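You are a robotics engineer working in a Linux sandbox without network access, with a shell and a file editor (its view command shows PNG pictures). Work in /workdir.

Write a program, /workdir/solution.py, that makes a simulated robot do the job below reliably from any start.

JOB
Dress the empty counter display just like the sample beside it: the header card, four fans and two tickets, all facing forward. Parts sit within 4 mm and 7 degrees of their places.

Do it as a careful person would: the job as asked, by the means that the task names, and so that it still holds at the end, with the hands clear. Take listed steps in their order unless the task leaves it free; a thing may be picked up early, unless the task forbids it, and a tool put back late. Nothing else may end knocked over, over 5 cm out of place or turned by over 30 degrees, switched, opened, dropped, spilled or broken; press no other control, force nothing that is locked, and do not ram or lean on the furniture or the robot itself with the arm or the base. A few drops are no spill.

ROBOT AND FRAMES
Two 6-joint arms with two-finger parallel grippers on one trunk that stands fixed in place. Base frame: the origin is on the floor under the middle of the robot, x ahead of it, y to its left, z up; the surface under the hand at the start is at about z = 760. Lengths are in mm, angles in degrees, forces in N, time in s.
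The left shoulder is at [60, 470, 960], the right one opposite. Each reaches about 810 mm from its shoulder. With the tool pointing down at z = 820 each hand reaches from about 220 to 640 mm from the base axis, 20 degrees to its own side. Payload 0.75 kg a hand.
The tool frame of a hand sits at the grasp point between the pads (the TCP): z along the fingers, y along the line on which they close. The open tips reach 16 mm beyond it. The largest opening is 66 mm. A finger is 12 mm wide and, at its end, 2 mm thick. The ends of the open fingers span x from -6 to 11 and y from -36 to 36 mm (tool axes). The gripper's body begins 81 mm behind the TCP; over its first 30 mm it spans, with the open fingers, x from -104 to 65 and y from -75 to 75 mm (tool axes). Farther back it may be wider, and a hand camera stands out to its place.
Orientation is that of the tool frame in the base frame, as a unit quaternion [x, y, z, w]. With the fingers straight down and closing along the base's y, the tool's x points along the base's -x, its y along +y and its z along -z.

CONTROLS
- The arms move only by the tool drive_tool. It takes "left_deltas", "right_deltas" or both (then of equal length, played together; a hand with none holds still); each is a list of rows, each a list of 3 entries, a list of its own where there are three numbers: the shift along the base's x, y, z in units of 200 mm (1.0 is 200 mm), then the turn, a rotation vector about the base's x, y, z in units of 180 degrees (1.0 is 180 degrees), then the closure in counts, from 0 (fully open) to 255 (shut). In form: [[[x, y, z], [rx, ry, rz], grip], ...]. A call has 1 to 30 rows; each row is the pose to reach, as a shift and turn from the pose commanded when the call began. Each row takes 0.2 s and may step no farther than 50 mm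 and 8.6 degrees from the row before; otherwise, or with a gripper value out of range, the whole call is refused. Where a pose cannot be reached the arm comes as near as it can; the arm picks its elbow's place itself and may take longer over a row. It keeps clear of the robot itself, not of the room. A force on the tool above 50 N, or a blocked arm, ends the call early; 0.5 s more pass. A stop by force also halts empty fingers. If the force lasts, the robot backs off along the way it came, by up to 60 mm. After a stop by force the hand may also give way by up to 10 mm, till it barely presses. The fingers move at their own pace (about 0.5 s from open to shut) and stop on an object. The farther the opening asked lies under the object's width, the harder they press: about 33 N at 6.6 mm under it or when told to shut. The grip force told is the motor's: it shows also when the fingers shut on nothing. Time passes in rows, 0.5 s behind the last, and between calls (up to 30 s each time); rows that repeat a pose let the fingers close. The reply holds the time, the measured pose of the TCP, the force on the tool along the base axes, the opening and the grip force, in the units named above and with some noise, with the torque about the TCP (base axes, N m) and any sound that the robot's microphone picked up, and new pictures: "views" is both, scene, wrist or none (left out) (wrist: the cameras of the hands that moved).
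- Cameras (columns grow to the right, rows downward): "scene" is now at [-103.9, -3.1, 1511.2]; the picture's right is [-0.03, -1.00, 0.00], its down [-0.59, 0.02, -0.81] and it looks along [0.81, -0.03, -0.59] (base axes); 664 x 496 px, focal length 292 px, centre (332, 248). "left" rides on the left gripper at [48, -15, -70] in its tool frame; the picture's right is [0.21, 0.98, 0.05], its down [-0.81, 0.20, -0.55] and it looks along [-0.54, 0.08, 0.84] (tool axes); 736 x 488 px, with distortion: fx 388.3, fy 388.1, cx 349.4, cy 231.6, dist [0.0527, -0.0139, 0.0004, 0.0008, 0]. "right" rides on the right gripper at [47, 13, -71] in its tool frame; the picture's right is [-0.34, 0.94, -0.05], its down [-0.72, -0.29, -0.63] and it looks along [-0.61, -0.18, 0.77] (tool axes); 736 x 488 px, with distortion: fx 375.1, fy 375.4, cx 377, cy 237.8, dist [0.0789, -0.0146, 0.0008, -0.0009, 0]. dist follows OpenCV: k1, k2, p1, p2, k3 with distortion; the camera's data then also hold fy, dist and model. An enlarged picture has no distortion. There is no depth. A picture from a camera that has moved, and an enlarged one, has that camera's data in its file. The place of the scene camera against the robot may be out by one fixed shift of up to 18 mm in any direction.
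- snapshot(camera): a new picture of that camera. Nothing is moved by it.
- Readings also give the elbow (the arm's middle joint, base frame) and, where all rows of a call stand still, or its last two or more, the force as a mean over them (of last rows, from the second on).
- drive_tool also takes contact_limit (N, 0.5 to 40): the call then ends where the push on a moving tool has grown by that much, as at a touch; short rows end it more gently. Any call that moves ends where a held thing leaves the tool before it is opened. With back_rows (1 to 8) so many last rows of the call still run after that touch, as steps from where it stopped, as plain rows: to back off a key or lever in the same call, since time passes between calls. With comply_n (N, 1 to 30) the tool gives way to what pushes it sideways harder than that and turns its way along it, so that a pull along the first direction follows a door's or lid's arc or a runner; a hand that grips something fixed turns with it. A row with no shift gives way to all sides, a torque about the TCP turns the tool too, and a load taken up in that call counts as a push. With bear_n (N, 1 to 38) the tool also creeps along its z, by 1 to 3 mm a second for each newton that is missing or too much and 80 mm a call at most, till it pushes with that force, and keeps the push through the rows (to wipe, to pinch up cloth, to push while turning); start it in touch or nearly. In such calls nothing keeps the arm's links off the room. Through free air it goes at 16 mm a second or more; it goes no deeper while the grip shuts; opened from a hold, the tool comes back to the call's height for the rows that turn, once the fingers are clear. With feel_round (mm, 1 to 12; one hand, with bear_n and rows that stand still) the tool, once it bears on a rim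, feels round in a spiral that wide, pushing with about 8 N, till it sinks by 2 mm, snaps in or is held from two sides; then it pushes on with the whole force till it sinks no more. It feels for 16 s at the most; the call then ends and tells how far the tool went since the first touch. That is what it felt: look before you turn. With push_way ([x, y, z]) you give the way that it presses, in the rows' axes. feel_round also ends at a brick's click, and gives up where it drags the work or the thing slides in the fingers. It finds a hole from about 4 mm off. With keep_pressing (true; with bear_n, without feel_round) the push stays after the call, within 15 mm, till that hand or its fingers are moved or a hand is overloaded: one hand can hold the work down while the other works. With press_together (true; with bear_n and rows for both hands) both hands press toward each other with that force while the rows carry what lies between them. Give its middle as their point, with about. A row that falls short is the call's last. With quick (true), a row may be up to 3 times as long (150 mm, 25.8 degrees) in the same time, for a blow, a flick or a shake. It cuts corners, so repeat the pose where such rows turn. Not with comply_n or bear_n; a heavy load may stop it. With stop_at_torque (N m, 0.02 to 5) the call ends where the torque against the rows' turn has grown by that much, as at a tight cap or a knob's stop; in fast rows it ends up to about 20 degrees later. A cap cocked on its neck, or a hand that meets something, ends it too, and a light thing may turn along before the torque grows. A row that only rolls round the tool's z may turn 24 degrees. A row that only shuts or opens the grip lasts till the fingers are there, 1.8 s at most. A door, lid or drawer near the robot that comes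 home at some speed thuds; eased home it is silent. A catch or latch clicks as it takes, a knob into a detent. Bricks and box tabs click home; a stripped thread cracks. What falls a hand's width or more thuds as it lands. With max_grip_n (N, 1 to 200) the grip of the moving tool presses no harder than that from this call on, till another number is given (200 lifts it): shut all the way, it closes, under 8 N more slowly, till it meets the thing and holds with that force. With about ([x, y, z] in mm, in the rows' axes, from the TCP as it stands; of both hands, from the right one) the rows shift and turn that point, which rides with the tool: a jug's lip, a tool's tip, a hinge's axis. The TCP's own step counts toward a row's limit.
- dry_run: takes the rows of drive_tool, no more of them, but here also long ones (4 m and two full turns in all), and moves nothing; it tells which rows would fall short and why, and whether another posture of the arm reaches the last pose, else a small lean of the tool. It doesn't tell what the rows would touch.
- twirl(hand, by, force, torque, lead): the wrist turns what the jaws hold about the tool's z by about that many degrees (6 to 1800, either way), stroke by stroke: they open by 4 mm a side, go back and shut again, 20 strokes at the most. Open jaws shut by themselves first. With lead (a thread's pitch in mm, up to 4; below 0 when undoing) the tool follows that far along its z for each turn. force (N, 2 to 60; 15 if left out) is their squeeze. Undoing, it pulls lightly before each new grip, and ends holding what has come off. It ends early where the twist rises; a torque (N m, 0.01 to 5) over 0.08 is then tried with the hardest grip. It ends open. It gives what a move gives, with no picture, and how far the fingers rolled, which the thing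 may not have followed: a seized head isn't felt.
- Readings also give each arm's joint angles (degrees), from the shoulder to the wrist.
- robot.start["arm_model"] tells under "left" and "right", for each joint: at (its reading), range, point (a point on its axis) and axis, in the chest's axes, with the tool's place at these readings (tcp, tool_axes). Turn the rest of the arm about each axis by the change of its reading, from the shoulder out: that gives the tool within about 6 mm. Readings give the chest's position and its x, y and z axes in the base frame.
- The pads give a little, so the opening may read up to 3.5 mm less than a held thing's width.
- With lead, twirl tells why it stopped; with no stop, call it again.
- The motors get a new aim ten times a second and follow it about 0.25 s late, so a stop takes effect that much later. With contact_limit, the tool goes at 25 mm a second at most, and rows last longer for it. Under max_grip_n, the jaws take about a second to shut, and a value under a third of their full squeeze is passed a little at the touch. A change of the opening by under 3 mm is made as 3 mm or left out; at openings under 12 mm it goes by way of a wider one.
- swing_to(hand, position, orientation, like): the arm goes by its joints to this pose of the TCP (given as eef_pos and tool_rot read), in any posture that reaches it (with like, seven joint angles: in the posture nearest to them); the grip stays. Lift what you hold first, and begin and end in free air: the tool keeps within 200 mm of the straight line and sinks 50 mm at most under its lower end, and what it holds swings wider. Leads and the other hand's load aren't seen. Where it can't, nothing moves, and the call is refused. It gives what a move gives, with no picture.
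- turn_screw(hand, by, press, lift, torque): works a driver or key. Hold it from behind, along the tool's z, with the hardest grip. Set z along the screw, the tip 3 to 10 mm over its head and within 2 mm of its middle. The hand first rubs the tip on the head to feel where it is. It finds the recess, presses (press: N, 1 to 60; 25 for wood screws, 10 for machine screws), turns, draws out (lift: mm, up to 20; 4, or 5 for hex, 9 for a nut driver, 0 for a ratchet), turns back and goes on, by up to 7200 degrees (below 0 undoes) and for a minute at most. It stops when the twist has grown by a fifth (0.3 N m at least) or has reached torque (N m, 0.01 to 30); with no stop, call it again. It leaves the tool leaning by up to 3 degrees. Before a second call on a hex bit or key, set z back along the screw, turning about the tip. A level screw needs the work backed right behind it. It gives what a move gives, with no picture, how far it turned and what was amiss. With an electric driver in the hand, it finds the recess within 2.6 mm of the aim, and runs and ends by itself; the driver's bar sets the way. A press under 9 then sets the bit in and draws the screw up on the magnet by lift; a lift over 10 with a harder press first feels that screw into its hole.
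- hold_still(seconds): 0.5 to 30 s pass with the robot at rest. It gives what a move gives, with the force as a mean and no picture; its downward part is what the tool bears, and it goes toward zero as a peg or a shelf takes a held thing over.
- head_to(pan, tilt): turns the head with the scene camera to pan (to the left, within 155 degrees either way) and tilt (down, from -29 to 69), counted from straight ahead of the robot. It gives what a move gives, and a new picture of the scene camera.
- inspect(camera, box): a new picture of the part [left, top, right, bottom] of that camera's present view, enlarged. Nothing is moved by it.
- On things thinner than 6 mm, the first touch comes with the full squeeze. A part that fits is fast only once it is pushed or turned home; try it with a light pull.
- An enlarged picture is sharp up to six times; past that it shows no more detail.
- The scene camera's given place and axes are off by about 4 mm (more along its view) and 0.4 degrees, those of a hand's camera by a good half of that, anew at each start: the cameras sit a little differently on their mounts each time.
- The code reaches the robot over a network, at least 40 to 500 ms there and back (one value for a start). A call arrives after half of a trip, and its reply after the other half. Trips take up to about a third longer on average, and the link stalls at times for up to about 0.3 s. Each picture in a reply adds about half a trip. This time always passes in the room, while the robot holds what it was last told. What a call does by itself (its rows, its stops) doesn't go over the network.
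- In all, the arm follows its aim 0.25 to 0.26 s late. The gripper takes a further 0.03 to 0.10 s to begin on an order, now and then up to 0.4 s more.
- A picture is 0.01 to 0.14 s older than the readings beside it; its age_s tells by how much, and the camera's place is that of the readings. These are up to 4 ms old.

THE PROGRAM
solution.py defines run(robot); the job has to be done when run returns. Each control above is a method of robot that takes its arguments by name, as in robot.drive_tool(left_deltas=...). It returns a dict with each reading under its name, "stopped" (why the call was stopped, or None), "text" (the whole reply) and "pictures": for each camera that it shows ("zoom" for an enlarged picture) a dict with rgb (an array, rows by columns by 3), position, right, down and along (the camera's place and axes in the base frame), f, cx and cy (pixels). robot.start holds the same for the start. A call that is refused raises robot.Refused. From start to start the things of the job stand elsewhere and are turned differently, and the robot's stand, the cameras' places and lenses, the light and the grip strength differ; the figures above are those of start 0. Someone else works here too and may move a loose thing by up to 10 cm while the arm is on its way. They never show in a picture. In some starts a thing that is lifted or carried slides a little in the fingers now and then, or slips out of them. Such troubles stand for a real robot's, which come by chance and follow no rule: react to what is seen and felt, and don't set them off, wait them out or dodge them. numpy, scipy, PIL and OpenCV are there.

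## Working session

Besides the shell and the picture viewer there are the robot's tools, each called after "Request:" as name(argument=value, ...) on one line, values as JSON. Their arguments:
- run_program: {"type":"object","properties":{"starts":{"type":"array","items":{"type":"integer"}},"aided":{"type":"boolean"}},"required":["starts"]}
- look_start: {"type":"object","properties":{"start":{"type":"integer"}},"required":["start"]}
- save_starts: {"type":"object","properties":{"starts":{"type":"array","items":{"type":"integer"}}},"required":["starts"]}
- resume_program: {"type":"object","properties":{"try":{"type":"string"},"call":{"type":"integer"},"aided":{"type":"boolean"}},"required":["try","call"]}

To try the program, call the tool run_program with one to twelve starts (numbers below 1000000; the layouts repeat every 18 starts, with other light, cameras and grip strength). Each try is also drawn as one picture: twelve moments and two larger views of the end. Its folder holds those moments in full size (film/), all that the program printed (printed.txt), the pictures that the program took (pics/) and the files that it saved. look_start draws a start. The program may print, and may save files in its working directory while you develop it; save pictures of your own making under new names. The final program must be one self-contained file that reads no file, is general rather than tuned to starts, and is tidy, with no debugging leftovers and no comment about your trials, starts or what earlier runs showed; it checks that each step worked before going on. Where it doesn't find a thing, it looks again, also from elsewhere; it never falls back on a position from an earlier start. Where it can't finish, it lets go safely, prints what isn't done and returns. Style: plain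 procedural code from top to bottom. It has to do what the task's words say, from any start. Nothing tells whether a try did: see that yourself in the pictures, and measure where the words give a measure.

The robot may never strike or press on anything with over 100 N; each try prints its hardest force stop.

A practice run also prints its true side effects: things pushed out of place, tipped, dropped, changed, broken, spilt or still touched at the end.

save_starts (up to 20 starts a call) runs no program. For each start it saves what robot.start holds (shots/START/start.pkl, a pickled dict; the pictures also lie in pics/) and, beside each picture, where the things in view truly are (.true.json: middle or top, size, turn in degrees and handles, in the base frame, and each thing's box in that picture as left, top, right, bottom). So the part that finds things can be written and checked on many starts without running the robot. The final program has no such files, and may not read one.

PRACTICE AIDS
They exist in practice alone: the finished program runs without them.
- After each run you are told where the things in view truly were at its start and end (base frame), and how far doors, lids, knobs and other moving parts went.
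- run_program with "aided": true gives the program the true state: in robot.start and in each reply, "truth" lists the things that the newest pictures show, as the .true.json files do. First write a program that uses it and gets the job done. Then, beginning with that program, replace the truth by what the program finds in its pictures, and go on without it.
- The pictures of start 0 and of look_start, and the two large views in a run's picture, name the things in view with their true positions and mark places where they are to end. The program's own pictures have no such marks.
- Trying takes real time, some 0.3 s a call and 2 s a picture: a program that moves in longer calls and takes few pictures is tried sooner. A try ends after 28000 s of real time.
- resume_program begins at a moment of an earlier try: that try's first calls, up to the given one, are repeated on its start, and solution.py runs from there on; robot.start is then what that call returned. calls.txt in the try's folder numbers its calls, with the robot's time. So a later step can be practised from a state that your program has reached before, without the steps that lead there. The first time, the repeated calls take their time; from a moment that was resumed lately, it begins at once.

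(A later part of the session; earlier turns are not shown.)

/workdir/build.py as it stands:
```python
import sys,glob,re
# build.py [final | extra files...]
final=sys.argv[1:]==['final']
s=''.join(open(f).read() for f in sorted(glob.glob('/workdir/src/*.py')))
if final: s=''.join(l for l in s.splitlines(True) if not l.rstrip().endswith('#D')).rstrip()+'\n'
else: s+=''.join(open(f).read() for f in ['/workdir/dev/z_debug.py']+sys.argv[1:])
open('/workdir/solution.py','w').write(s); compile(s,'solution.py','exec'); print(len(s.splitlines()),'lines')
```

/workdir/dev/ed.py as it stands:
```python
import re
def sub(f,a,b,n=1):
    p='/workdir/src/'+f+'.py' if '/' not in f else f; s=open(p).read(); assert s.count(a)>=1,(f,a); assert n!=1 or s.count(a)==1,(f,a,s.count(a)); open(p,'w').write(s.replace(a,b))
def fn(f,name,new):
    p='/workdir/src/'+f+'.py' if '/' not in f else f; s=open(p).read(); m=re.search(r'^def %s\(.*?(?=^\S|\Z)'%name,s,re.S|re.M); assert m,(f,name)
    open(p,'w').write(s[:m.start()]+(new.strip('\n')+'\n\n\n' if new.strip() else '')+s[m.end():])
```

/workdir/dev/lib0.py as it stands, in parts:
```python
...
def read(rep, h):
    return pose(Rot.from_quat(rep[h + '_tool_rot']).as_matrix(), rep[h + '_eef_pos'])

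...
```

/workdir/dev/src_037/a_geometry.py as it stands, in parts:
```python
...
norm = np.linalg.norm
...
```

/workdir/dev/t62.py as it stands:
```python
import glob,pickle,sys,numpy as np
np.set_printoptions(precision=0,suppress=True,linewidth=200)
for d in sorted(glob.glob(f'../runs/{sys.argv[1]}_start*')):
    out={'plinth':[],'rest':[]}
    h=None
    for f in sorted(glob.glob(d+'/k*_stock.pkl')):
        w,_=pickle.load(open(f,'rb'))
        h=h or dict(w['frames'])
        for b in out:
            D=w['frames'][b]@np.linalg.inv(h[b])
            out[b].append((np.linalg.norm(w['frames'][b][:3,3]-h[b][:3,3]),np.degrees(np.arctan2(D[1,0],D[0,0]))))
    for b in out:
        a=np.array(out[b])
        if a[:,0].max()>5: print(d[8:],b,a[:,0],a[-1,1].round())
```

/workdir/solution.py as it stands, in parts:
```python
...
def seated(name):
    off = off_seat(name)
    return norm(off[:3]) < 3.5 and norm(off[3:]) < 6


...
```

Request:
run_program(starts=[351,361,362,363,366,370,371,372,373,375,376,377])

```text
start 351: the program ran to its end; ended at 1034 s after 564 calls; force stops 0; side effects: none; picture: runs/038_start351/film.png
truly, at the start (base frame, mm): display plinth middle [612.0, -38.0, 790.0], turned -90.0 degrees; header card middle [667.0, -331.0, 905.0], turned -90.0 degrees; display fan middle [468.0, 79.0, 796.0], turned 84.0 degrees; display fan middle [488.0, -146.0, 796.0], turned -86.0 degrees; display fan middle [498.0, 283.0, 796.0], turned -94.0 degrees; display fan middle [501.0, -367.0, 796.0], turned 104.0 degrees; shelf ticket middle [584.0, -384.0, 802.0], turned -90.0 degrees; shelf ticket middle [584.0, -278.0, 802.0], turned -90.0 degrees; card rest middle [624.0, -331.0, 787.0], turned -90.0 degrees
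truly, at the end (base frame, mm): display plinth middle [574.0, -38.0, 790.0], turned -81.0 degrees; header card middle [620.0, -30.0, 907.0], turned -81.0 degrees; display fan middle [553.0, 64.0, 874.0], turned -81.0 degrees; display fan middle [565.0, -5.0, 874.0], turned -80.0 degrees; display fan middle [576.0, -74.0, 874.0], turned -81.0 degrees; display fan middle [589.0, -143.0, 874.0], turned -81.0 degrees; shelf ticket middle [522.0, 24.0, 804.0], turned -81.0 degrees; shelf ticket middle [547.0, -115.0, 804.0], turned -81.0 degrees
truly, parts that move: carton flap turns from 0 (shut) to 150 (open) degrees: 125 at the start, 125 to 125 on the way, 125 at the end; carton flap turns from 0 (shut) to 150 (open) degrees: 125 at the start, 125 to 125 on the way, 125 at the end; carton flap turns from 0 (shut) to 150 (open) degrees: 125 at the start, 125 to 125 on the way, 125 at the end; carton flap turns from 0 (shut) to 150 (open) degrees: 125 at the start, 125 to 125 on the way, 125 at the end
The display is dressed.

start 361: the program ran to its end; ended at 875 s after 399 calls; force stops 0; side effects: none; picture: runs/038_start361/film.png
truly, at the start (base frame, mm): display plinth middle [469.0, 183.0, 772.0], turned -67.0 degrees; header card middle [582.0, -82.0, 879.0], turned -86.0 degrees; display fan middle [430.0, -140.0, 777.0], turned -85.0 degrees; display fan middle [331.0, 47.0, 777.0], turned -68.0 degrees; display fan middle [279.0, 482.0, 777.0], turned -66.0 degrees; display fan middle [307.0, 268.0, 777.0], turned -87.0 degrees; shelf ticket middle [507.0, -136.0, 783.0], turned -86.0 degrees; shelf ticket middle [501.0, -37.0, 783.0], turned -86.0 degrees; carton flap middle [320.0, 701.0, 971.0], turned to 125.0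 degrees (shut 0.0, open 150.0); trim strip middle [620.0, 382.0, 766.0], turned 113.0 degrees; trim strip middle [615.0, 402.0, 761.0], turned 125.0 degrees; trim strip middle [626.0, 429.0, 770.0], turned 133.0 degrees; trim strip middle [635.0, 300.0, 762.0], turned 130.0 degrees; trim strip middle [622.0, 426.0, 761.0], turned 124.0 degrees; trim strip middle [646.0, 279.0, 769.0], turned 85.0 degrees; trim strip middle [653.0, 373.0, 767.0], turned 90.0 degrees
truly, at the end (base frame, mm): display plinth middle [469.0, 183.0, 772.0], turned -67.0 degrees; header card middle [507.0, 200.0, 881.0], turned -67.0 degrees; display fan middle [427.0, 273.0, 850.0], turned -67.0 degrees; display fan middle [453.0, 212.0, 850.0], turned -66.0 degrees; display fan middle [478.0, 152.0, 850.0], turned -67.0 degrees; display fan middle [503.0, 91.0, 850.0], turned -67.0 degrees; shelf ticket middle [409.0, 229.0, 785.0], turned -68.0 degrees; shelf ticket middle [460.0, 109.0, 785.0], turned -67.0 degrees; carton flap middle [320.0, 701.0, 971.0], turned to 125.0 degrees (shut 0.0, open 150.0); fan carton middle [347.0, 745.0, 847.0], turned 147.0 degrees
truly, parts that move: carton flap turns from 0 (shut) to 150 (open) degrees: 125 at the start, 125 to 125 on the way, 125 at the end; carton flap turns from 0 (shut) to 150 (open) degrees: 125 at the start, 125 to 125 on the way, 125 at the end; carton flap turns from 0 (shut) to 150 (open) degrees: 125 at the start, 125 to 125 on the way, 125 at the end; carton flap turns from 0 (shut) to 150 (open) degrees: 125 at the start, 125 to 125 on the way, 125 at the end
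The display is dressed.

start 362: the program ran to its end; ended at 984 s after 469 calls; force stops 0; side effects: none; picture: runs/038_start362/film.png
truly, at the start (base frame, mm): display plinth middle [494.0, -72.0, 787.0], turned -99.0 degrees; header card middle [548.0, -379.0, 892.0], turned -99.0 degrees; display fan middle [314.0, -387.0, 792.0], turned -99.0 degrees; display fan middle [413.0, 266.0, 792.0], turned 73.0 degrees; display fan middle [391.0, 45.0, 792.0], turned -100.0 degrees; display fan middle [357.0, -175.0, 792.0], turned 107.0 degrees; shelf ticket middle [465.0, -415.0, 798.0], turned -99.0 degrees; shelf ticket middle [480.0, -319.0, 798.0], turned -99.0 degrees; card rest middle [509.0, -373.0, 784.0], turned -99.0 degrees
truly, at the end (base frame, mm): display plinth middle [494.0, -72.0, 787.0], turned -99.0 degrees; header card middle [537.0, -78.0, 894.0], turned -99.0 degrees; display fan middle [505.0, 25.0, 864.0], turned -99.0 degrees; display fan middle [496.0, -39.0, 864.0], turned -99.0 degrees; display fan middle [485.0, -103.0, 864.0], turned -99.0 degrees; display fan middle [477.0, -166.0, 864.0], turned -99.0 degrees; shelf ticket middle [467.0, -3.0, 800.0], turned -99.0 degrees; shelf ticket middle [448.0, -129.0, 800.0], turned -99.0 degrees; carton flap middle [552.0, 619.0, 987.0], turned to 125.0 degrees (shut 0.0, open 150.0); carton flap middle [572.0, 455.0, 987.0], turned to 125.0 degrees (shut 0.0, open 150.0); carton flap middle [557.0, 719.0, 987.0], turned to 125.0 degrees (shut 0.0, open 150.0)
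truly, parts that move: carton flap turns from 0 (shut) to 150 (open) degrees: 125 at the start, 125 to 125 on the way, 125 at the end; carton flap turns from 0 (shut) to 150 (open) degrees: 125 at the start, 125 to 125 on the way, 125 at the end; carton flap turns from 0 (shut) to 150 (open) degrees: 125 at the start, 125 to 125 on the way, 125 at the end; carton flap turns from 0 (shut) to 150 (open) degrees: 125 at the start, 125 to 125 on the way, 125 at the end
The display is dressed.

start 363: the program ran to its end; ended at 793 s after 449 calls; force stops 0; side effects: none; picture: runs/038_start363/film.png
truly, at the start (base frame, mm): display plinth middle [477.0, -28.0, 782.0], turned -103.0 degrees; header card middle [549.0, -348.0, 896.0], turned -86.0 degrees; display fan middle [329.0, -142.0, 787.0], turned -98.0 degrees; display fan middle [372.0, 77.0, 787.0], turned 103.0 degrees; display fan middle [363.0, 316.0, 787.0], turned -66.0 degrees; display fan middle [364.0, -352.0, 787.0], turned 111.0 degrees; shelf ticket middle [469.0, -407.0, 794.0], turned -86.0 degrees; shelf ticket middle [462.0, -301.0, 794.0], turned -86.0 degrees; card rest middle [506.0, -351.0, 779.0], turned -86.0 degrees; trim strip middle [683.0, -158.0, 775.0], turned -139.0 degrees; trim strip middle [715.0, 86.0, 779.0], turned 84.0 degrees; trim strip middle [715.0, 110.0, 776.0], turned 150.0 degrees; trim strip middle [720.0, 125.0, 777.0], turned 155.0 degrees; trim strip middle [721.0, 93.0, 769.0], turned 147.0 degrees; trim strip middle [724.0, 43.0, 774.0], turned 89.0 degrees; trim strip middle [724.0, 163.0, 773.0], turned 113.0 degrees
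truly, at the end (base frame, mm): display plinth middle [477.0, -26.0, 782.0], turned -103.0 degrees; header card middle [520.0, -37.0, 898.0], turned -103.0 degrees; display fan middle [498.0, 77.0, 866.0], turned -103.0 degrees; display fan middle [482.0, 8.0, 866.0], turned -103.0 degrees; display fan middle [466.0, -60.0, 866.0], turned -105.0 degrees; display fan middle [450.0, -128.0, 866.0], turned -104.0 degrees; shelf ticket middle [454.0, 52.0, 796.0], turned -103.0 degrees; shelf ticket middle [422.0, -86.0, 796.0], turned -103.0 degrees; carton flap middle [398.0, 520.0, 980.0], turned to 125.0 degrees (shut 0.0, open 150.0); carton flap middle [455.0, 646.0, 980.0], turned to 125.0 degrees (shut 0.0, open 150.0); carton flap middle [449.0, 746.0, 980.0], turned to 125.0 degrees (shut 0.0, open 150.0); fan carton middle [441.0, 548.0, 856.0], turned 123.0 degrees; fan carton middle [503.0, 665.0, 856.0], turned 111.0 degrees
truly, parts that move: carton flap turns from 0 (shut) to 150 (open) degrees: 125 at the start, 125 to 125 on the way, 125 at the end; carton flap turns from 0 (shut) to 150 (open) degrees: 125 at the start, 125 to 125 on the way, 125 at the end; carton flap turns from 0 (shut) to 150 (open) degrees: 125 at the start, 125 to 125 on the way, 125 at the end; carton flap turns from 0 (shut) to 150 (open) degrees: 125 at the start, 125 to 125 on the way, 125 at the end
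The display is dressed.

start 366: the program ran to its end; ended at 1048 s after 585 calls; force stops 0; side effects: none; picture: runs/038_start366/film.png
truly, at the start (base frame, mm): display plinth middle [516.0, 167.0, 789.0], turned -77.0 degrees; header card middle [571.0, -183.0, 900.0], turned -77.0 degrees; display fan middle [350.0, 256.0, 794.0], turned 103.0 degrees; display fan middle [367.0, -183.0, 794.0], turned -88.0 degrees; display fan middle [350.0, 26.0, 794.0], turned 87.0 degrees; display fan middle [301.0, 471.0, 794.0], turned -79.0 degrees; shelf ticket middle [504.0, -251.0, 801.0], turned -77.0 degrees; shelf ticket middle [481.0, -151.0, 801.0], turned -77.0 degrees; card rest middle [531.0, -192.0, 786.0], turned -77.0 degrees; trim strip middle [679.0, 370.0, 787.0], turned 126.0 degrees; trim strip middle [698.0, 308.0, 784.0], turned 82.0 degrees; trim strip middle [689.0, 396.0, 785.0], turned 121.0 degrees; trim strip middle [698.0, 238.0, 783.0], turned 127.0 degrees; trim strip middle [689.0, 414.0, 784.0], turned 58.0 degrees; trim strip middle [710.0, 332.0, 779.0], turned 96.0 degrees; trim strip middle [702.0, 394.0, 780.0], turned 118.0 degrees
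truly, at the end (base frame, mm): display plinth middle [518.0, 165.0, 789.0], turned -77.0 degrees; header card middle [559.0, 174.0, 902.0], turned -77.0 degrees; display fan middle [490.0, 264.0, 870.0], turned -77.0 degrees; display fan middle [507.0, 197.0, 870.0], turned -77.0 degrees; display fan middle [522.0, 131.0, 870.0], turned -77.0 degrees; display fan middle [537.0, 65.0, 870.0], turned -75.0 degrees; shelf ticket middle [463.0, 221.0, 803.0], turned -77.0 degrees; shelf ticket middle [496.0, 90.0, 803.0], turned -77.0 degrees; carton flap middle [436.0, 711.0, 988.0], turned to 125.0 degrees (shut 0.0, open 150.0); carton flap middle [429.0, 830.0, 988.0], turned to 125.0 degrees (shut 0.0, open 150.0)
truly, parts that move: carton flap turns from 0 (shut) to 150 (open) degrees: 125 at the start, 125 to 125 on the way, 125 at the end; carton flap turns from 0 (shut) to 150 (open) degrees: 125 at the start, 125 to 125 on the way, 125 at the end; carton flap turns from 0 (shut) to 150 (open) degrees: 125 at the start, 125 to 125 on the way, 125 at the end; carton flap turns from 0 (shut) to 150 (open) degrees: 125 at the start, 125 to 125 on the way, 125 at the end
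The display is dressed.

start 370: the program ran to its end; ended at 813 s after 470 calls; force stops 0; side effects: none; picture: runs/038_start370/film.png
truly, at the start (base frame, mm): display plinth middle [514.0, 161.0, 778.0], turned -88.0 degrees; header card middle [556.0, -133.0, 886.0], turned -80.0 degrees; display fan middle [400.0, 88.0, 783.0], turned -99.0 degrees; display fan middle [310.0, 285.0, 783.0], turned -86.0 degrees; display fan middle [340.0, -107.0, 783.0], turned 95.0 degrees; display fan middle [324.0, 511.0, 783.0], turned 122.0 degrees; shelf ticket middle [486.0, -196.0, 789.0], turned -80.0 degrees; shelf ticket middle [469.0, -97.0, 789.0], turned -80.0 degrees; card rest middle [516.0, -140.0, 775.0], turned -80.0 degrees; trim strip middle [722.0, 129.0, 772.0], turned 119.0 degrees; trim strip middle [735.0, 165.0, 773.0], turned 136.0 degrees; trim strip middle [708.0, 323.0, 776.0], turned 87.0 degrees; trim strip middle [721.0, 282.0, 772.0], turned 92.0 degrees; trim strip middle [730.0, 277.0, 767.0], turned 122.0 degrees; trim strip middle [708.0, 347.0, 774.0], turned 153.0 degrees; trim strip middle [735.0, 87.0, 772.0], turned 138.0 degrees
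truly, at the end (base frame, mm): display plinth middle [514.0, 161.0, 778.0], turned -88.0 degrees; header card middle [559.0, 163.0, 888.0], turned -88.0 degrees; display fan middle [507.0, 260.0, 857.0], turned -90.0 degrees; display fan middle [510.0, 193.0, 857.0], turned -88.0 degrees; display fan middle [512.0, 127.0, 857.0], turned -87.0 degrees; display fan middle [515.0, 61.0, 857.0], turned -88.0 degrees; shelf ticket middle [472.0, 225.0, 791.0], turned -88.0 degrees; shelf ticket middle [478.0, 92.0, 791.0], turned -88.0 degrees; carton flap middle [368.0, 747.0, 976.0], turned to 125.0 degrees (shut 0.0, open 150.0); carton flap middle [421.0, 871.0, 976.0], turned to 125.0 degrees (shut 0.0, open 150.0); fan carton middle [416.0, 767.0, 852.0], turned 113.0 degrees
truly, parts that move: carton flap turns from 0 (shut) to 150 (open) degrees: 125 at the start, 125 to 125 on the way, 125 at the end; carton flap turns from 0 (shut) to 150 (open) degrees: 125 at the start, 125 to 125 on the way, 125 at the end; carton flap turns from 0 (shut) to 150 (open) degrees: 125 at the start, 125 to 125 on the way, 125 at the end; carton flap turns from 0 (shut) to 150 (open) degrees: 125 at the start, 125 to 125 on the way, 125 at the end
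The display is dressed.

start 371: the program ran to its end; ended at 899 s after 495 calls; force stops 0; side effects: none; picture: runs/038_start371/film.png
truly, at the start (base frame, mm): display plinth middle [518.0, -6.0, 772.0], turned -92.0 degrees; header card middle [546.0, -289.0, 874.0], turned -100.0 degrees; display fan middle [380.0, -279.0, 777.0], turned -113.0 degrees; display fan middle [413.0, 137.0, 777.0], turned -113.0 degrees; display fan middle [400.0, 369.0, 777.0], turned -75.0 degrees; display fan middle [360.0, -55.0, 777.0], turned -96.0 degrees; shelf ticket middle [477.0, -322.0, 783.0], turned -102.0 degrees; shelf ticket middle [497.0, -230.0, 783.0], turned -102.0 degrees; card rest middle [522.0, -284.0, 769.0], turned -102.0 degrees
truly, at the end (base frame, mm): display plinth middle [518.0, -5.0, 772.0], turned -92.0 degrees; header card middle [560.0, -8.0, 876.0], turned -92.0 degrees; display fan middle [518.0, 89.0, 847.0], turned -93.0 degrees; display fan middle [515.0, 26.0, 847.0], turned -92.0 degrees; display fan middle [513.0, -37.0, 847.0], turned -92.0 degrees; display fan middle [511.0, -98.0, 847.0], turned -93.0 degrees; shelf ticket middle [485.0, 58.0, 785.0], turned -93.0 degrees; shelf ticket middle [479.0, -67.0, 785.0], turned -92.0 degrees; carton flap middle [572.0, 567.0, 972.0], turned to 125.0 degrees (shut 0.0, open 150.0); carton flap middle [556.0, 693.0, 972.0], turned to 125.0 degrees (shut 0.0, open 150.0)
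truly, parts that move: carton flap turns from 0 (shut) to 150 (open) degrees: 125 at the start, 125 to 125 on the way, 125 at the end; carton flap turns from 0 (shut) to 150 (open) degrees: 125 at the start, 125 to 125 on the way, 125 at the end; carton flap turns from 0 (shut) to 150 (open) degrees: 125 at the start, 125 to 125 on the way, 125 at the end; carton flap turns from 0 (shut) to 150 (open) degrees: 125 at the start, 125 to 125 on the way, 125 at the end
The display is dressed.

start 372: the program ran to its end; ended at 830 s after 420 calls; force stops 0; side effects: none; picture: runs/038_start372/film.png
truly, at the start (base frame, mm): display plinth middle [524.0, -4.0, 786.0], turned -104.0 degrees; header card middle [520.0, -302.0, 891.0], turned -88.0 degrees; display fan middle [310.0, -281.0, 791.0], turned 70.0 degrees; display fan middle [390.0, 138.0, 791.0], turned 81.0 degrees; display fan middle [367.0, -94.0, 791.0], turned -113.0 degrees; display fan middle [448.0, 364.0, 791.0], turned -125.0 degrees; shelf ticket middle [445.0, -353.0, 797.0], turned -88.0 degrees; shelf ticket middle [442.0, -256.0, 797.0], turned -88.0 degrees; card rest middle [481.0, -303.0, 783.0], turned -88.0 degrees
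truly, at the end (base frame, mm): display plinth middle [525.0, -5.0, 786.0], turned -104.0 degrees; header card middle [567.0, -15.0, 893.0], turned -104.0 degrees; display fan middle [544.0, 90.0, 863.0], turned -105.0 degrees; display fan middle [530.0, 27.0, 863.0], turned -104.0 degrees; display fan middle [514.0, -36.0, 863.0], turned -103.0 degrees; display fan middle [499.0, -98.0, 863.0], turned -104.0 degrees; shelf ticket middle [505.0, 67.0, 799.0], turned -103.0 degrees; shelf ticket middle [475.0, -58.0, 799.0], turned -103.0 degrees; carton flap middle [497.0, 581.0, 986.0], turned to 125.0 degrees (shut 0.0, open 150.0); carton flap middle [571.0, 697.0, 986.0], turned to 125.0 degrees (shut 0.0, open 150.0)
truly, parts that move: carton flap turns from 0 (shut) to 150 (open) degrees: 125 at the start, 125 to 125 on the way, 125 at the end; carton flap turns from 0 (shut) to 150 (open) degrees: 125 at the start, 125 to 125 on the way, 125 at the end; carton flap turns from 0 (shut) to 150 (open) degrees: 125 at the start, 125 to 125 on the way, 125 at the end; carton flap turns from 0 (shut) to 150 (open) degrees: 125 at the start, 125 to 125 on the way, 125 at the end
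The display is dressed.

start 373: the program ran to its end; ended at 1022 s after 523 calls; force stops 0; side effects: none; picture: runs/038_start373/film.png
truly, at the start (base frame, mm): display plinth middle [563.0, -16.0, 779.0], turned -94.0 degrees; header card middle [569.0, -307.0, 887.0], turned -85.0 degrees; display fan middle [427.0, 123.0, 784.0], turned -69.0 degrees; display fan middle [433.0, 343.0, 784.0], turned 106.0 degrees; display fan middle [351.0, -305.0, 784.0], turned 93.0 degrees; display fan middle [393.0, -92.0, 784.0], turned -92.0 degrees; shelf ticket middle [495.0, -365.0, 790.0], turned -85.0 degrees; shelf ticket middle [485.0, -265.0, 790.0], turned -85.0 degrees; card rest middle [528.0, -311.0, 776.0], turned -85.0 degrees
truly, at the end (base frame, mm): display plinth middle [563.0, -16.0, 779.0], turned -94.0 degrees; header card middle [608.0, -19.0, 889.0], turned -94.0 degrees; display fan middle [566.0, 83.0, 858.0], turned -96.0 degrees; display fan middle [562.0, 17.0, 858.0], turned -94.0 degrees; display fan middle [557.0, -49.0, 858.0], turned -94.0 degrees; display fan middle [553.0, -115.0, 858.0], turned -94.0 degrees; shelf ticket middle [530.0, 52.0, 792.0], turned -94.0 degrees; shelf ticket middle [521.0, -80.0, 792.0], turned -94.0 degrees; carton flap middle [573.0, 666.0, 978.0], turned to 125.0 degrees (shut 0.0, open 150.0)
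truly, parts that move: carton flap turns from 0 (shut) to 150 (open) degrees: 125 at the start, 125 to 125 on the way, 125 at the end; carton flap turns from 0 (shut) to 150 (open) degrees: 125 at the start, 125 to 125 on the way, 125 at the end; carton flap turns from 0 (shut) to 150 (open) degrees: 125 at the start, 125 to 125 on the way, 125 at the end; carton flap turns from 0 (shut) to 150 (open) degrees: 125 at the start, 125 to 125 on the way, 125 at the end
The display is dressed.

start 375: the program ran to its end; ended at 855 s after 484 calls; force stops 0; side effects: none; picture: runs/038_start375/film.png
truly, at the start (base frame, mm): display plinth middle [535.0, 99.0, 778.0], turned -94.0 degrees; header card middle [550.0, -239.0, 891.0], turned -89.0 degrees; display fan middle [344.0, -264.0, 783.0], turned -103.0 degrees; display fan middle [375.0, 431.0, 783.0], turned -93.0 degrees; display fan middle [374.0, 218.0, 783.0], turned -82.0 degrees; display fan middle [354.0, 7.0, 783.0], turned -92.0 degrees; shelf ticket middle [469.0, -293.0, 789.0], turned -89.0 degrees; shelf ticket middle [467.0, -188.0, 789.0], turned -89.0 degrees; card rest middle [508.0, -240.0, 775.0], turned -89.0 degrees
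truly, at the end (base frame, mm): display plinth middle [535.0, 99.0, 778.0], turned -94.0 degrees; header card middle [578.0, 97.0, 893.0], turned -94.0 degrees; display fan middle [538.0, 204.0, 861.0], turned -94.0 degrees; display fan middle [533.0, 135.0, 861.0], turned -94.0 degrees; display fan middle [528.0, 66.0, 861.0], turned -94.0 degrees; display fan middle [524.0, -4.0, 861.0], turned -94.0 degrees; shelf ticket middle [499.0, 170.0, 792.0], turned -94.0 degrees; shelf ticket middle [491.0, 34.0, 792.0], turned -94.0 degrees; carton flap middle [550.0, 660.0, 976.0], turned to 125.0 degrees (shut 0.0, open 150.0)
truly, parts that move: carton flap turns from 0 (shut) to 150 (open) degrees: 125 at the start, 125 to 125 on the way, 125 at the end; carton flap turns from 0 (shut) to 150 (open) degrees: 125 at the start, 125 to 125 on the way, 125 at the end; carton flap turns from 0 (shut) to 150 (open) degrees: 125 at the start, 125 to 125 on the way, 125 at the end; carton flap turns from 0 (shut) to 150 (open) degrees: 125 at the start, 125 to 125 on the way, 125 at the end
The display is dressed.

start 376: the program ran to its end; ended at 1033 s after 512 calls; force stops 0; side effects: none; picture: runs/038_start376/film.png
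truly, at the start (base frame, mm): display plinth middle [510.0, 15.0, 773.0], turned -72.0 degrees; header card middle [553.0, -274.0, 876.0], turned -80.0 degrees; display fan middle [273.0, 272.0, 777.0], turned 97.0 degrees; display fan middle [385.0, -189.0, 777.0], turned 97.0 degrees; display fan middle [390.0, -385.0, 777.0], turned -91.0 degrees; display fan middle [320.0, 88.0, 777.0], turned -62.0 degrees; shelf ticket middle [487.0, -334.0, 783.0], turned -80.0 degrees; shelf ticket middle [470.0, -240.0, 783.0], turned -80.0 degrees; card rest middle [514.0, -281.0, 770.0], turned -80.0 degrees
truly, at the end (base frame, mm): display plinth middle [510.0, 14.0, 773.0], turned -72.0 degrees; header card middle [547.0, 27.0, 877.0], turned -72.0 degrees; display fan middle [478.0, 103.0, 848.0], turned -72.0 degrees; display fan middle [497.0, 43.0, 848.0], turned -73.0 degrees; display fan middle [516.0, -17.0, 848.0], turned -72.0 degrees; display fan middle [536.0, -76.0, 848.0], turned -72.0 degrees; shelf ticket middle [457.0, 63.0, 785.0], turned -73.0 degrees; shelf ticket middle [495.0, -57.0, 785.0], turned -72.0 degrees; carton flap middle [361.0, 625.0, 973.0], turned to 125.0 degrees (shut 0.0, open 150.0); carton flap middle [341.0, 723.0, 973.0], turned to 125.0 degrees (shut 0.0, open 150.0); carton flap middle [458.0, 476.0, 973.0], turned to 125.0 degrees (shut 0.0, open 150.0); fan carton middle [406.0, 651.0, 849.0], turned 120.0 degrees; fan carton middle [383.0, 754.0, 849.0], turned 126.0 degrees; fan carton middle [478.0, 524.0, 849.0], turned 157.0 degrees
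truly, parts that move: carton flap turns from 0 (shut) to 150 (open) degrees: 125 at the start, 125 to 125 on the way, 125 at the end; carton flap turns from 0 (shut) to 150 (open) degrees: 125 at the start, 125 to 125 on the way, 125 at the end; carton flap turns from 0 (shut) to 150 (open) degrees: 125 at the start, 125 to 125 on the way, 125 at the end; carton flap turns from 0 (shut) to 150 (open) degrees: 125 at the start, 125 to 125 on the way, 125 at the end
The display is dressed.

start 377: the program ran to its end; ended at 1008 s after 539 calls; force stops 0; side effects: none; picture: runs/038_start377/film.png
truly, at the start (base frame, mm): display plinth middle [532.0, 227.0, 773.0], turned -89.0 degrees; header card middle [545.0, -142.0, 882.0], turned -94.0 degrees; display fan middle [367.0, 134.0, 778.0], turned -106.0 degrees; display fan middle [398.0, 363.0, 778.0], turned 93.0 degrees; display fan middle [364.0, -126.0, 778.0], turned -84.0 degrees; display fan middle [412.0, 568.0, 778.0], turned 105.0 degrees; shelf ticket middle [462.0, -188.0, 784.0], turned -94.0 degrees; shelf ticket middle [468.0, -87.0, 784.0], turned -94.0 degrees; card rest middle [504.0, -140.0, 770.0], turned -94.0 degrees
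truly, at the end (base frame, mm): display plinth middle [532.0, 226.0, 773.0], turned -89.0 degrees; header card middle [577.0, 228.0, 884.0], turned -89.0 degrees; display fan middle [526.0, 327.0, 853.0], turned -89.0 degrees; display fan middle [527.0, 260.0, 853.0], turned -89.0 degrees; display fan middle [530.0, 192.0, 853.0], turned -89.0 degrees; display fan middle [530.0, 125.0, 853.0], turned -87.0 degrees; shelf ticket middle [492.0, 292.0, 786.0], turned -89.0 degrees; shelf ticket middle [495.0, 158.0, 786.0], turned -89.0 degrees
truly, parts that move: carton flap turns from 0 (shut) to 150 (open) degrees: 125 at the start, 125 to 125 on the way, 125 at the end; carton flap turns from 0 (shut) to 150 (open) degrees: 125 at the start, 125 to 125 on the way, 125 at the end; carton flap turns from 0 (shut) to 150 (open) degrees: 125 at the start, 125 to 125 on the way, 125 at the end
The display is dressed.
```

```bash
cd /workdir && export OMP_NUM_THREADS=1 OPENBLAS_NUM_THREADS=1 && cat > dev/ends.py <<'EOF'
import sys, numpy as np
# each line: start; plinth x y z yaw; card; 4 fans; 2 tickets
NOM=np.array([(0,44,109.5),(-99,-4,78.5),(-33,-4,78.5),(33,-4,78.5),(99,-4,78.5),(-66,-37.9,13),(66,-37.9,13)])
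for l in sys.stdin:
    if not l.strip(): continue
    p=l.split(';'); a=np.array([[float(v) for v in s.split()] for s in p[1:]])
    t=np.radians(a[0,3]+90); R=np.array([[np.sin(t),-np.cos(t),0],[np.cos(t),np.sin(t),0],[0,0,1]])
    loc=(a[1:,:3]-a[0,:3])@R.T; s=(loc*NOM).sum()/(NOM**2).sum()
    print(p[0],'size %.3f'%s,'mm',np.linalg.norm(loc-s*NOM,axis=1).round(1),'deg',np.abs(a[1:,3]-a[0,3]).max())
EOF
python3 dev/ends.py <<'EOF'
351; 574 -38 790 -81; 620 -30 907 -81; 553 64 874 -81; 565 -5 874 -80; 576 -74 874 -81; 589 -143 874 -81; 522 24 804 -81; 547 -115 804 -81
361; 469 183 772 -67; 507 200 881 -67; 427 273 850 -67; 453 212 850 -66; 478 152 850 -67; 503 91 850 -67; 409 229 785 -68; 460 109 785 -67
362; 494 -72 787 -99; 537 -78 894 -99; 505 25 864 -99; 496 -39 864 -99; 485 -103 864 -99; 477 -166 864 -99; 467 -3 800 -99; 448 -129 800 -99
363; 477 -26 782 -103; 520 -37 898 -103; 498 77 866 -103; 482 8 866 -103; 466 -60 866 -105; 450 -128 866 -104; 454 52 796 -103; 422 -86 796 -103
366; 518 165 789 -77; 559 174 902 -77; 490 264 870 -77; 507 197 870 -77; 522 131 870 -77; 537 65 870 -75; 463 221 803 -77; 496 90 803 -77
370; 514 161 778 -88; 559 163 888 -88; 507 260 857 -90; 510 193 857 -88; 512 127 857 -87; 515 61 857 -88; 472 225 791 -88; 478 92 791 -88
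371; 518 -5 772 -92; 560 -8 876 -92; 518 89 847 -93; 515 26 847 -92; 513 -37 847 -92; 511 -98 847 -93; 485 58 785 -93; 479 -67 785 -92
372; 525 -5 786 -104; 567 -15 893 -104; 544 90 863 -105; 530 27 863 -104; 514 -36 863 -103; 499 -98 863 -104; 505 67 799 -103; 475 -58 799 -103
373; 563 -16 779 -94; 608 -19 889 -94; 566 83 858 -96; 562 17 858 -94; 557 -49 858 -94; 553 -115 858 -94; 530 52 792 -94; 521 -80 792 -94
375; 535 99 778 -94; 578 97 893 -94; 538 204 861 -94; 533 135 861 -94; 528 66 861 -94; 524 -4 861 -94; 499 170 792 -94; 491 34 792 -94
376; 510 14 773 -72; 547 27 877 -72; 478 103 848 -72; 497 43 848 -73; 516 -17 848 -72; 536 -76 848 -72; 457 63 785 -73; 495 -57 785 -72
377; 532 226 773 -89; 577 228 884 -89; 526 327 853 -89; 527 260 853 -89; 530 192 853 -89; 530 125 853 -87; 492 292 786 -89; 495 158 786 -89
324; 608 110 778 -106; 647 98 879 -106; 630 199 851 -107; 613 140 851 -106; 596 81 851 -104; 579 23 851 -106; 592 177 790 -106; 558 60 790 -106
328; 544 -19 778 -85; 586 -15 882 -85; 533 75 853 -85; 538 12 853 -85; 543 -51 853 -85; 548 -112 853 -86; 503 40 790 -86; 514 -84 790 -85
329; 588 196 784 -72; 627 209 888 -72; 555 285 859 -73; 575 225 859 -73; 594 165 859 -72; 613 105 859 -71; 535 244 796 -72; 573 125 796 -73
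331; 570 127 777 -83; 611 132 882 -83; 556 221 853 -82; 563 158 853 -83; 571 96 853 -83; 579 32 853 -84; 527 185 789 -83; 542 59 789 -83
332; 536 102 778 -99; 582 93 894 -99; 549 207 862 -99; 538 136 862 -99; 526 68 862 -99; 516 -2 862 -99; 508 177 791 -99; 485 39 791 -99
333; 572 -36 790 -80; 615 -29 907 -80; 550 66 874 -80; 562 -3 874 -80; 575 -72 874 -80; 586 -141 874 -80; 520 25 804 -80; 545 -112 804 -80
338; 592 83 780 -104; 633 72 885 -104; 611 176 856 -105; 596 114 856 -106; 581 53 856 -104; 566 -8 856 -103; 572 152 793 -104; 542 31 793 -104
342; 609 112 778 -106; 645 101 879 -106; 631 201 851 -107; 614 142 851 -106; 598 83 851 -105; 581 25 851 -106; 592 179 790 -106; 559 62 790 -106
347; 587 196 784 -72; 630 209 888 -72; 556 284 859 -72; 575 224 859 -74; 594 164 859 -72; 612 105 859 -71; 534 244 796 -72; 573 124 796 -73
349; 570 126 777 -85; 613 131 882 -85; 558 221 853 -85; 564 157 853 -85; 570 94 853 -85; 575 31 853 -85; 528 186 789 -85; 540 59 789 -85
351a; 574 -38 790 -81; 617 -32 907 -81; 553 66 874 -82; 565 -4 874 -81; 576 -74 874 -81; 587 -142 874 -80; 523 24 804 -81; 546 -113 804 -81
356; 592 85 780 -103; 633 75 885 -103; 609 178 856 -103; 596 117 856 -105; 582 56 856 -103; 568 -7 856 -102; 571 155 793 -102; 543 32 793 -103
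EOF
python3 dev/st.py 038; grep -c MISSING runs/038_*/dbg.txt; cd dev; python3 t62.py 038
```

```text
351 size 1.066 mm [0.8 1.6 1.3 1.  2.7 1.6 2.2] deg 1.0
361 size 0.992 mm [2.2 1.2 0.6 0.7 0.7 0.5 1. ] deg 1.0
362 size 0.977 mm [0.9 1.  1.  0.4 2.2 0.8 1.1] deg 0.0
363 size 1.064 mm [2.7 1.6 1.8 1.4 1.  0.7 0.7] deg 2.0
366 size 1.030 mm [3.4 1.2 0.7 0.4 0.3 2.3 1. ] deg 2.0
370 size 1.007 mm [0.9 0.7 1.6 1.1 1.6 1.9 1.2] deg 2.0
371 size 0.951 mm [1.6 0.7 0.7 0.9 1.  1.4 1.2] deg 1.0
372 size 0.977 mm [0.5 0.7 1.1 0.9 1.2 0.6 1.7] deg 1.0
373 size 1.004 mm [0.9 0.5 0.8 0.4 1.  0.8 0.8] deg 2.0
375 size 1.050 mm [3.3 1.2 1.3 1.5 0.8 1.5 1.5] deg 0.0
376 size 0.950 mm [2.8 1.1 0.6 0.4 0.9 0.9 0.4] deg 1.0
377 size 1.018 mm [1.3 0.3 0.6 1.5 0.3 0.6 0.5] deg 2.0
324 size 0.925 mm [0.9 0.5 0.5 0.8 0.4 1.6 1.1] deg 2.0
328 size 0.950 mm [0.5 1.2 0.7 0.6 1.2 0.6 0.8] deg 1.0
329 size 0.952 mm [0.9 0.6 0.5 0.3 0.6 1.  0.4] deg 1.0
331 size 0.961 mm [1.  1.5 0.9 1.5 1.3 1.1 0.9] deg 1.0
332 size 1.065 mm [1.8 0.9 1.6 0.5 1.  1.4 0.9] deg 0.0
333 size 1.063 mm [3.3 1.1 1.  1.4 0.9 1.1 0.5] deg 0.0
338 size 0.959 mm [0.8 0.7 0.9 0.8 1.  1.3 1. ] deg 2.0
342 size 0.923 mm [3.  0.7 0.6 1.3 0.9 1.2 1.2] deg 1.0
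347 size 0.953 mm [3.1 1.9 1.5 1.3 0.6 1.1 1.4] deg 2.0
349 size 0.964 mm [1.6 0.4 0.8 1.1 0.7 0.6 1.1] deg 0.0
351a size 1.063 mm [3.5 0.9 0.9 1.1 1.1 1.1 1.1] deg 1.0
356 size 0.961 mm [0.6 1.  0.9 1.5 1.3 0.6 1.1] deg 2.0
 again 038_start362 ticket right [ 3.7  0.7 17.9] [-5.6  2.9 14.3] [-5.6  3.3 14.   0.3  1.1  0.2]
 again 038_start362 fan right [-0.7  0.5 30.8] [-0.6  2.2 24.4] [-0.8  1.7 24.7  0.7  0.2  0.4]
 again 038_start366 card left [ 2.6 -0.9 35.5] [ 6.   2.4 29.5] [ 1.2 -1.4 28.5 -0.5 -0.1  0.1]
 again 038_start366 card left [ 3.4 -1.9 33.5] [ 5.   0.7 24.9] [-5.   0.4 22.5  0.2  1.8  0.1]
 again 038_start366 fan left [-0.1 -0.4 32.7] [ 1.9 -0.3 25.6] [ 2.  -0.5 25.9  0.6  0.1 -0. ]
 again 038_start370 card left [ 2.6 -0.7 35.8] [ 5.4  4.  31. ] [-0.1 -1.  28.2 -0.7 -0.1  0.4]
 again 038_start371 ticket left [ 2.2 -0.4 18.8] [ 2.7  3.4 14.2] [ 2.7  3.  14.2 -0.6 -2.   0.8]
 again 038_start371 fan right [-0.1 -0.7 29.6] [-2.   2.1 23.3] [-0.3  0.8 23.2 -0.3 -0.2  0.1]
 again 038_start377 fan left [-0.1 -0.2 32.5] [ 1.1  2.5 24.6] [ 0.6  0.8 24.8  0.   0.2 -0.1]
 again 038_start377 fan left [-0.6 -0.6 31.8] [ 2.6  4.3 25.3] [ 1.5  1.6 25.5 -0.5  0.1 -0.1]
fan 48 attempts [ 0 43  5] z [1.8 1.9 2.  2.2 2.5] y [-1.9 -1.6  0.8  1.1]
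ticket 24 attempts [ 0 22  2] z [1.1 1.2 1.2 1.5 1.7] y [-0.4 -0.4  0.6  0.7]
card 12 attempts [ 0 10  1  1] z [1.3 1.4 1.7 1.9 4.5] y [-0.1  0.3  0.8  1.8]
runs/038_start351/dbg.txt:1
runs/038_start361/dbg.txt:0
runs/038_start362/dbg.txt:0
runs/038_start363/dbg.txt:0
runs/038_start366/dbg.txt:2
runs/038_start370/dbg.txt:0
runs/038_start371/dbg.txt:0
runs/038_start372/dbg.txt:0
runs/038_start373/dbg.txt:0
runs/038_start375/dbg.txt:0
runs/038_start376/dbg.txt:0
runs/038_start377/dbg.txt:0
038_start351 plinth [ 0. 37. 37. 37. 37. 37. 37. 37. 37. 37.] 10.0
```

```bash
cd /workdir && grep -E "STOCK|SETBACK|PICK|MISSING|DRAG" runs/038_start366/dbg.txt | cut -c1-200; grep -B3 -A4 MISSING runs/038_start366/dbg.txt | cut -c1-160; grep -B1 -A16 MISSING runs/038_start351/dbg.txt | cut -c1-160 | grep -E "t1|ticket"
```

```text
 281   55  143 #17 STOCK {}
 294   62  143 #17 PICK ticket 2 5.6 right 12,32/-40^ 2
 409   68  259 #34 STOCK {'t2': ((1.1), (0.8))}
 418   74  259 #34 PICK ticket 1 4.4 right 12,32/-60v 0
 542   81  374 #50 STOCK {'t1': ((1.5), (1.1)), 't2': ((0.2), (0.5))}
 548   87  374 #50 PICK card 10.2 left -98,212/90^ 0
 728   99  554 #71 MISSING ['ticket 1']
 734  100  554 #78 STOCK {'cd': ((1.0), (1.4)), 't1': ((3.2), (1.8)), 't2': ((0.4), (0.2))}
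 737  103  554 #78 PICK fan 1 6.0 left A95/-10^ 0
 880  111  697 #93 MISSING ['ticket 1']
 884  112  697 #99 STOCK {'f1': ((1.7), (1.0)), 'cd': ((1.2), (1.5)), 't1': ((3.0), (0.9)), 't2': ((0.6), (0.3))}
 885  113  697 #99 PICK fan 2 4.8 right A60/10^ 0
 997  120  807 #113 STOCK {'f1': ((1.6), (0.9)), 'f2': ((0.9), (0.8)), 'cd': ((1.1), (1.5)), 't1': ((1.5), (1.0)), 't2': ((0.6), (0.2))}
 997  121  807 #113 PICK fan 4 6.0 left A78/40^ 0
1098  128  914 #126 STOCK {'f1': ((1.6), (0.9)), 'f2': ((0.9), (0.8)), 'f4': ((0.5), (0.7)), 'cd': ((1.2), (1.5)), 't1': ((1.4), (1.0)), 't2': ((0.6), (0.2))}
1098  128  914 #126 PICK fan 3 4.5 right A60/20v 0
1234  139 1046 #142 STOCK {'f1': ((1.6), (0.9)), 'f2': ((0.7), (0.8)), 'f3': ((0.4), (0.7)), 'f4': ((0.8), (1.5)), 'cd': ((1.1), (1.5)), 't1': ((1.5), (1.0)), 't2': ((0.6), (0.2))}
 717   99  538 #70   down [0.52 1.5  1.23 0.14 0.07 0.15]
 728   99  554 #70 near plinth 0.56
 728   99  554 #70   fit  | ph 0.86 cd 0.99 t1 0.35 t2 1.00
 728   99  554 #71 MISSING ['ticket 1']
 729  100  554 #71 near rest 0.49
 729  100  554 #71   fit s/rt 0.73(933) | rt 0.70
 730  100  554 #72 near fan 1 0.64
 730  100  554 #72   fit s/f1 0.89(409) | f1 0.87
--
 867  111  678 #92   down [ 0.67 -0.54  0.71  0.44  0.29 -0.21]
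 880  111  697 #92 near plinth 0.56
 880  111  697 #92   fit  | ph 0.80 f1 0.95 cd 0.99 t1 0.36 t2 1.00
 880  111  697 #93 MISSING ['ticket 1']
 881  111  697 #93 near rest 0.48
 881  111  697 #93   fit s/rt 0.74(926) | rt 0.71
 881  111  697 #94 near fan 2 0.5
 882  112  697 #94   fit s/f2 0.86(502) | f2 0.76
 718  113  516 #71   fit  | ph 0.83 cd 0.97 t1 0.34 t2 1.00
 718  113  516 #72 MISSING ['ticket 1']
 725  113  516 #77 near ticket 1 0.47
 725  113  516 #77   fit s/t1 0.98(52) | t1 0.95
 726  114  516 #78 near ticket 1 0.46
 726  114  516 #78   fit s/t1 0.96(53) | t1 0.91
 726  114  516 #79 STOCK {'cd': ((1.0), (0.3)), 't1': ((2.1), (0.4)), 't2': ((0.6), (0.3))}
```

```bash
cd /workdir && export OMP_NUM_THREADS=1 OPENBLAS_NUM_THREADS=1 && python3 - <<'EOF'
exec(open('/workdir/dev/ed.py').read())
sub('j_stock',"norm(off[:3]) < 3.5 and","norm(off[:3]) < 4 and")
EOF
python3 build.py final && cp solution.py dev/sol_039.py && python3 - <<'EOF'
import ast,re,builtins
src=open('/workdir/solution.py').read(); t=ast.parse(src)
loads={n.id for n in ast.walk(t) if isinstance(n,ast.Name) and isinstance(n.ctx,ast.Load)}
top=set()
for n in t.body:
    if isinstance(n,(ast.FunctionDef,ast.ClassDef)): top.add(n.name)
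    elif isinstance(n,ast.Assign): top|={m.id for x in n.targets for m in ast.walk(x) if isinstance(m,ast.Name)}
    elif isinstance(n,(ast.Import,ast.ImportFrom)): top|={(a.asname or a.name) for a in n.names}
print('unused top',top-loads)
for f in [n for n in t.body if isinstance(n,ast.FunctionDef)]:
    st={n.id for n in ast.walk(f) if isinstance(n,ast.Name) and isinstance(n.ctx,ast.Store)}|{a.arg for a in ast.walk(f) if isinstance(a,ast.arg)}|{n.name for n in ast.walk(f) if isinstance(n,(ast.FunctionDef,ast.ExceptHandler)) and n is not f and n.name}
    ld={n.id for n in ast.walk(f) if isinstance(n,ast.Name) and isinstance(n.ctx,ast.Load)}
    if st-ld-{'_'}: print('unused local',f.name,st-ld-{'_'})
    if ld-st-top-set(dir(builtins)): print('UNDEFINED',f.name,ld-st-top-set(dir(builtins)))
print('longest',sorted(len(l) for l in src.splitlines())[-5:], sum(len(l)>130 for l in src.splitlines()))
EOF
grep -n -i -E "log\(|keep\(|truth|open\(|pickle|#D|start [0-9]|trial[^s]|debug|imwrite" solution.py | cut -c1-150; echo; grep -n "#" solution.py | cut -c1-170
```

```text
1910 lines
unused top {'run'}
longest [138, 141, 143, 143, 144] 16
500:            score, at, yaw, size = max((slid(line, at, *trial, 16, 4 if step > 2 else 2) for trial in trials), key=lambda p: p[0])
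1470:    _, offset, W['in hand'][hand] = max(trials, key=lambda trial: trial[0])

24:W = {}  # all that is known of the robot and the bench; filled by wake()
31:# ---------------------------------------------------------------- frames and arm kinematics
133:# ---------------------------------------------------------------- shapes of the things, at their nominal size
263:# ---------------------------------------------------------------- matching shapes to the edges in a picture
521:# ---------------------------------------------------------------- free room around the things
615:# ---------------------------------------------------------------- moving the arms
836:# ---------------------------------------------------------------- measuring things and arms by sight
997:# ---------------------------------------------------------------- finding the things
1185:# ---------------------------------------------------------------- choosing grips
1192:BASE_LEEWAY = (46.5, 27.0)  # mm and degrees by which the plinth or the rest may end off its place
1357:        if name in TICKETS:  # two hands only fit on a ticket from opposite ends, so both ends of its way count
1425:# ---------------------------------------------------------------- taking, passing and seating parts
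1512:    # A flat part with nothing to show behind it is looked at from aside, not along its edge.
1565:    askew = abs(G[i][2, 1]) > 0.1  # pads that meet the walls askew would tip the base if they pressed hard
1660:    if name == 'card':  # the corner nearer to the wrist gives way into the slot, the other one out of it
1672:        with suppress(Setback):  # where the part no longer shows, the joints' readings tell
1730:# ---------------------------------------------------------------- keeping track of the things
1818:# ---------------------------------------------------------------- the job
1907:        except Exception as trouble:  # whatever it is, the hands still have to let go and leave
```

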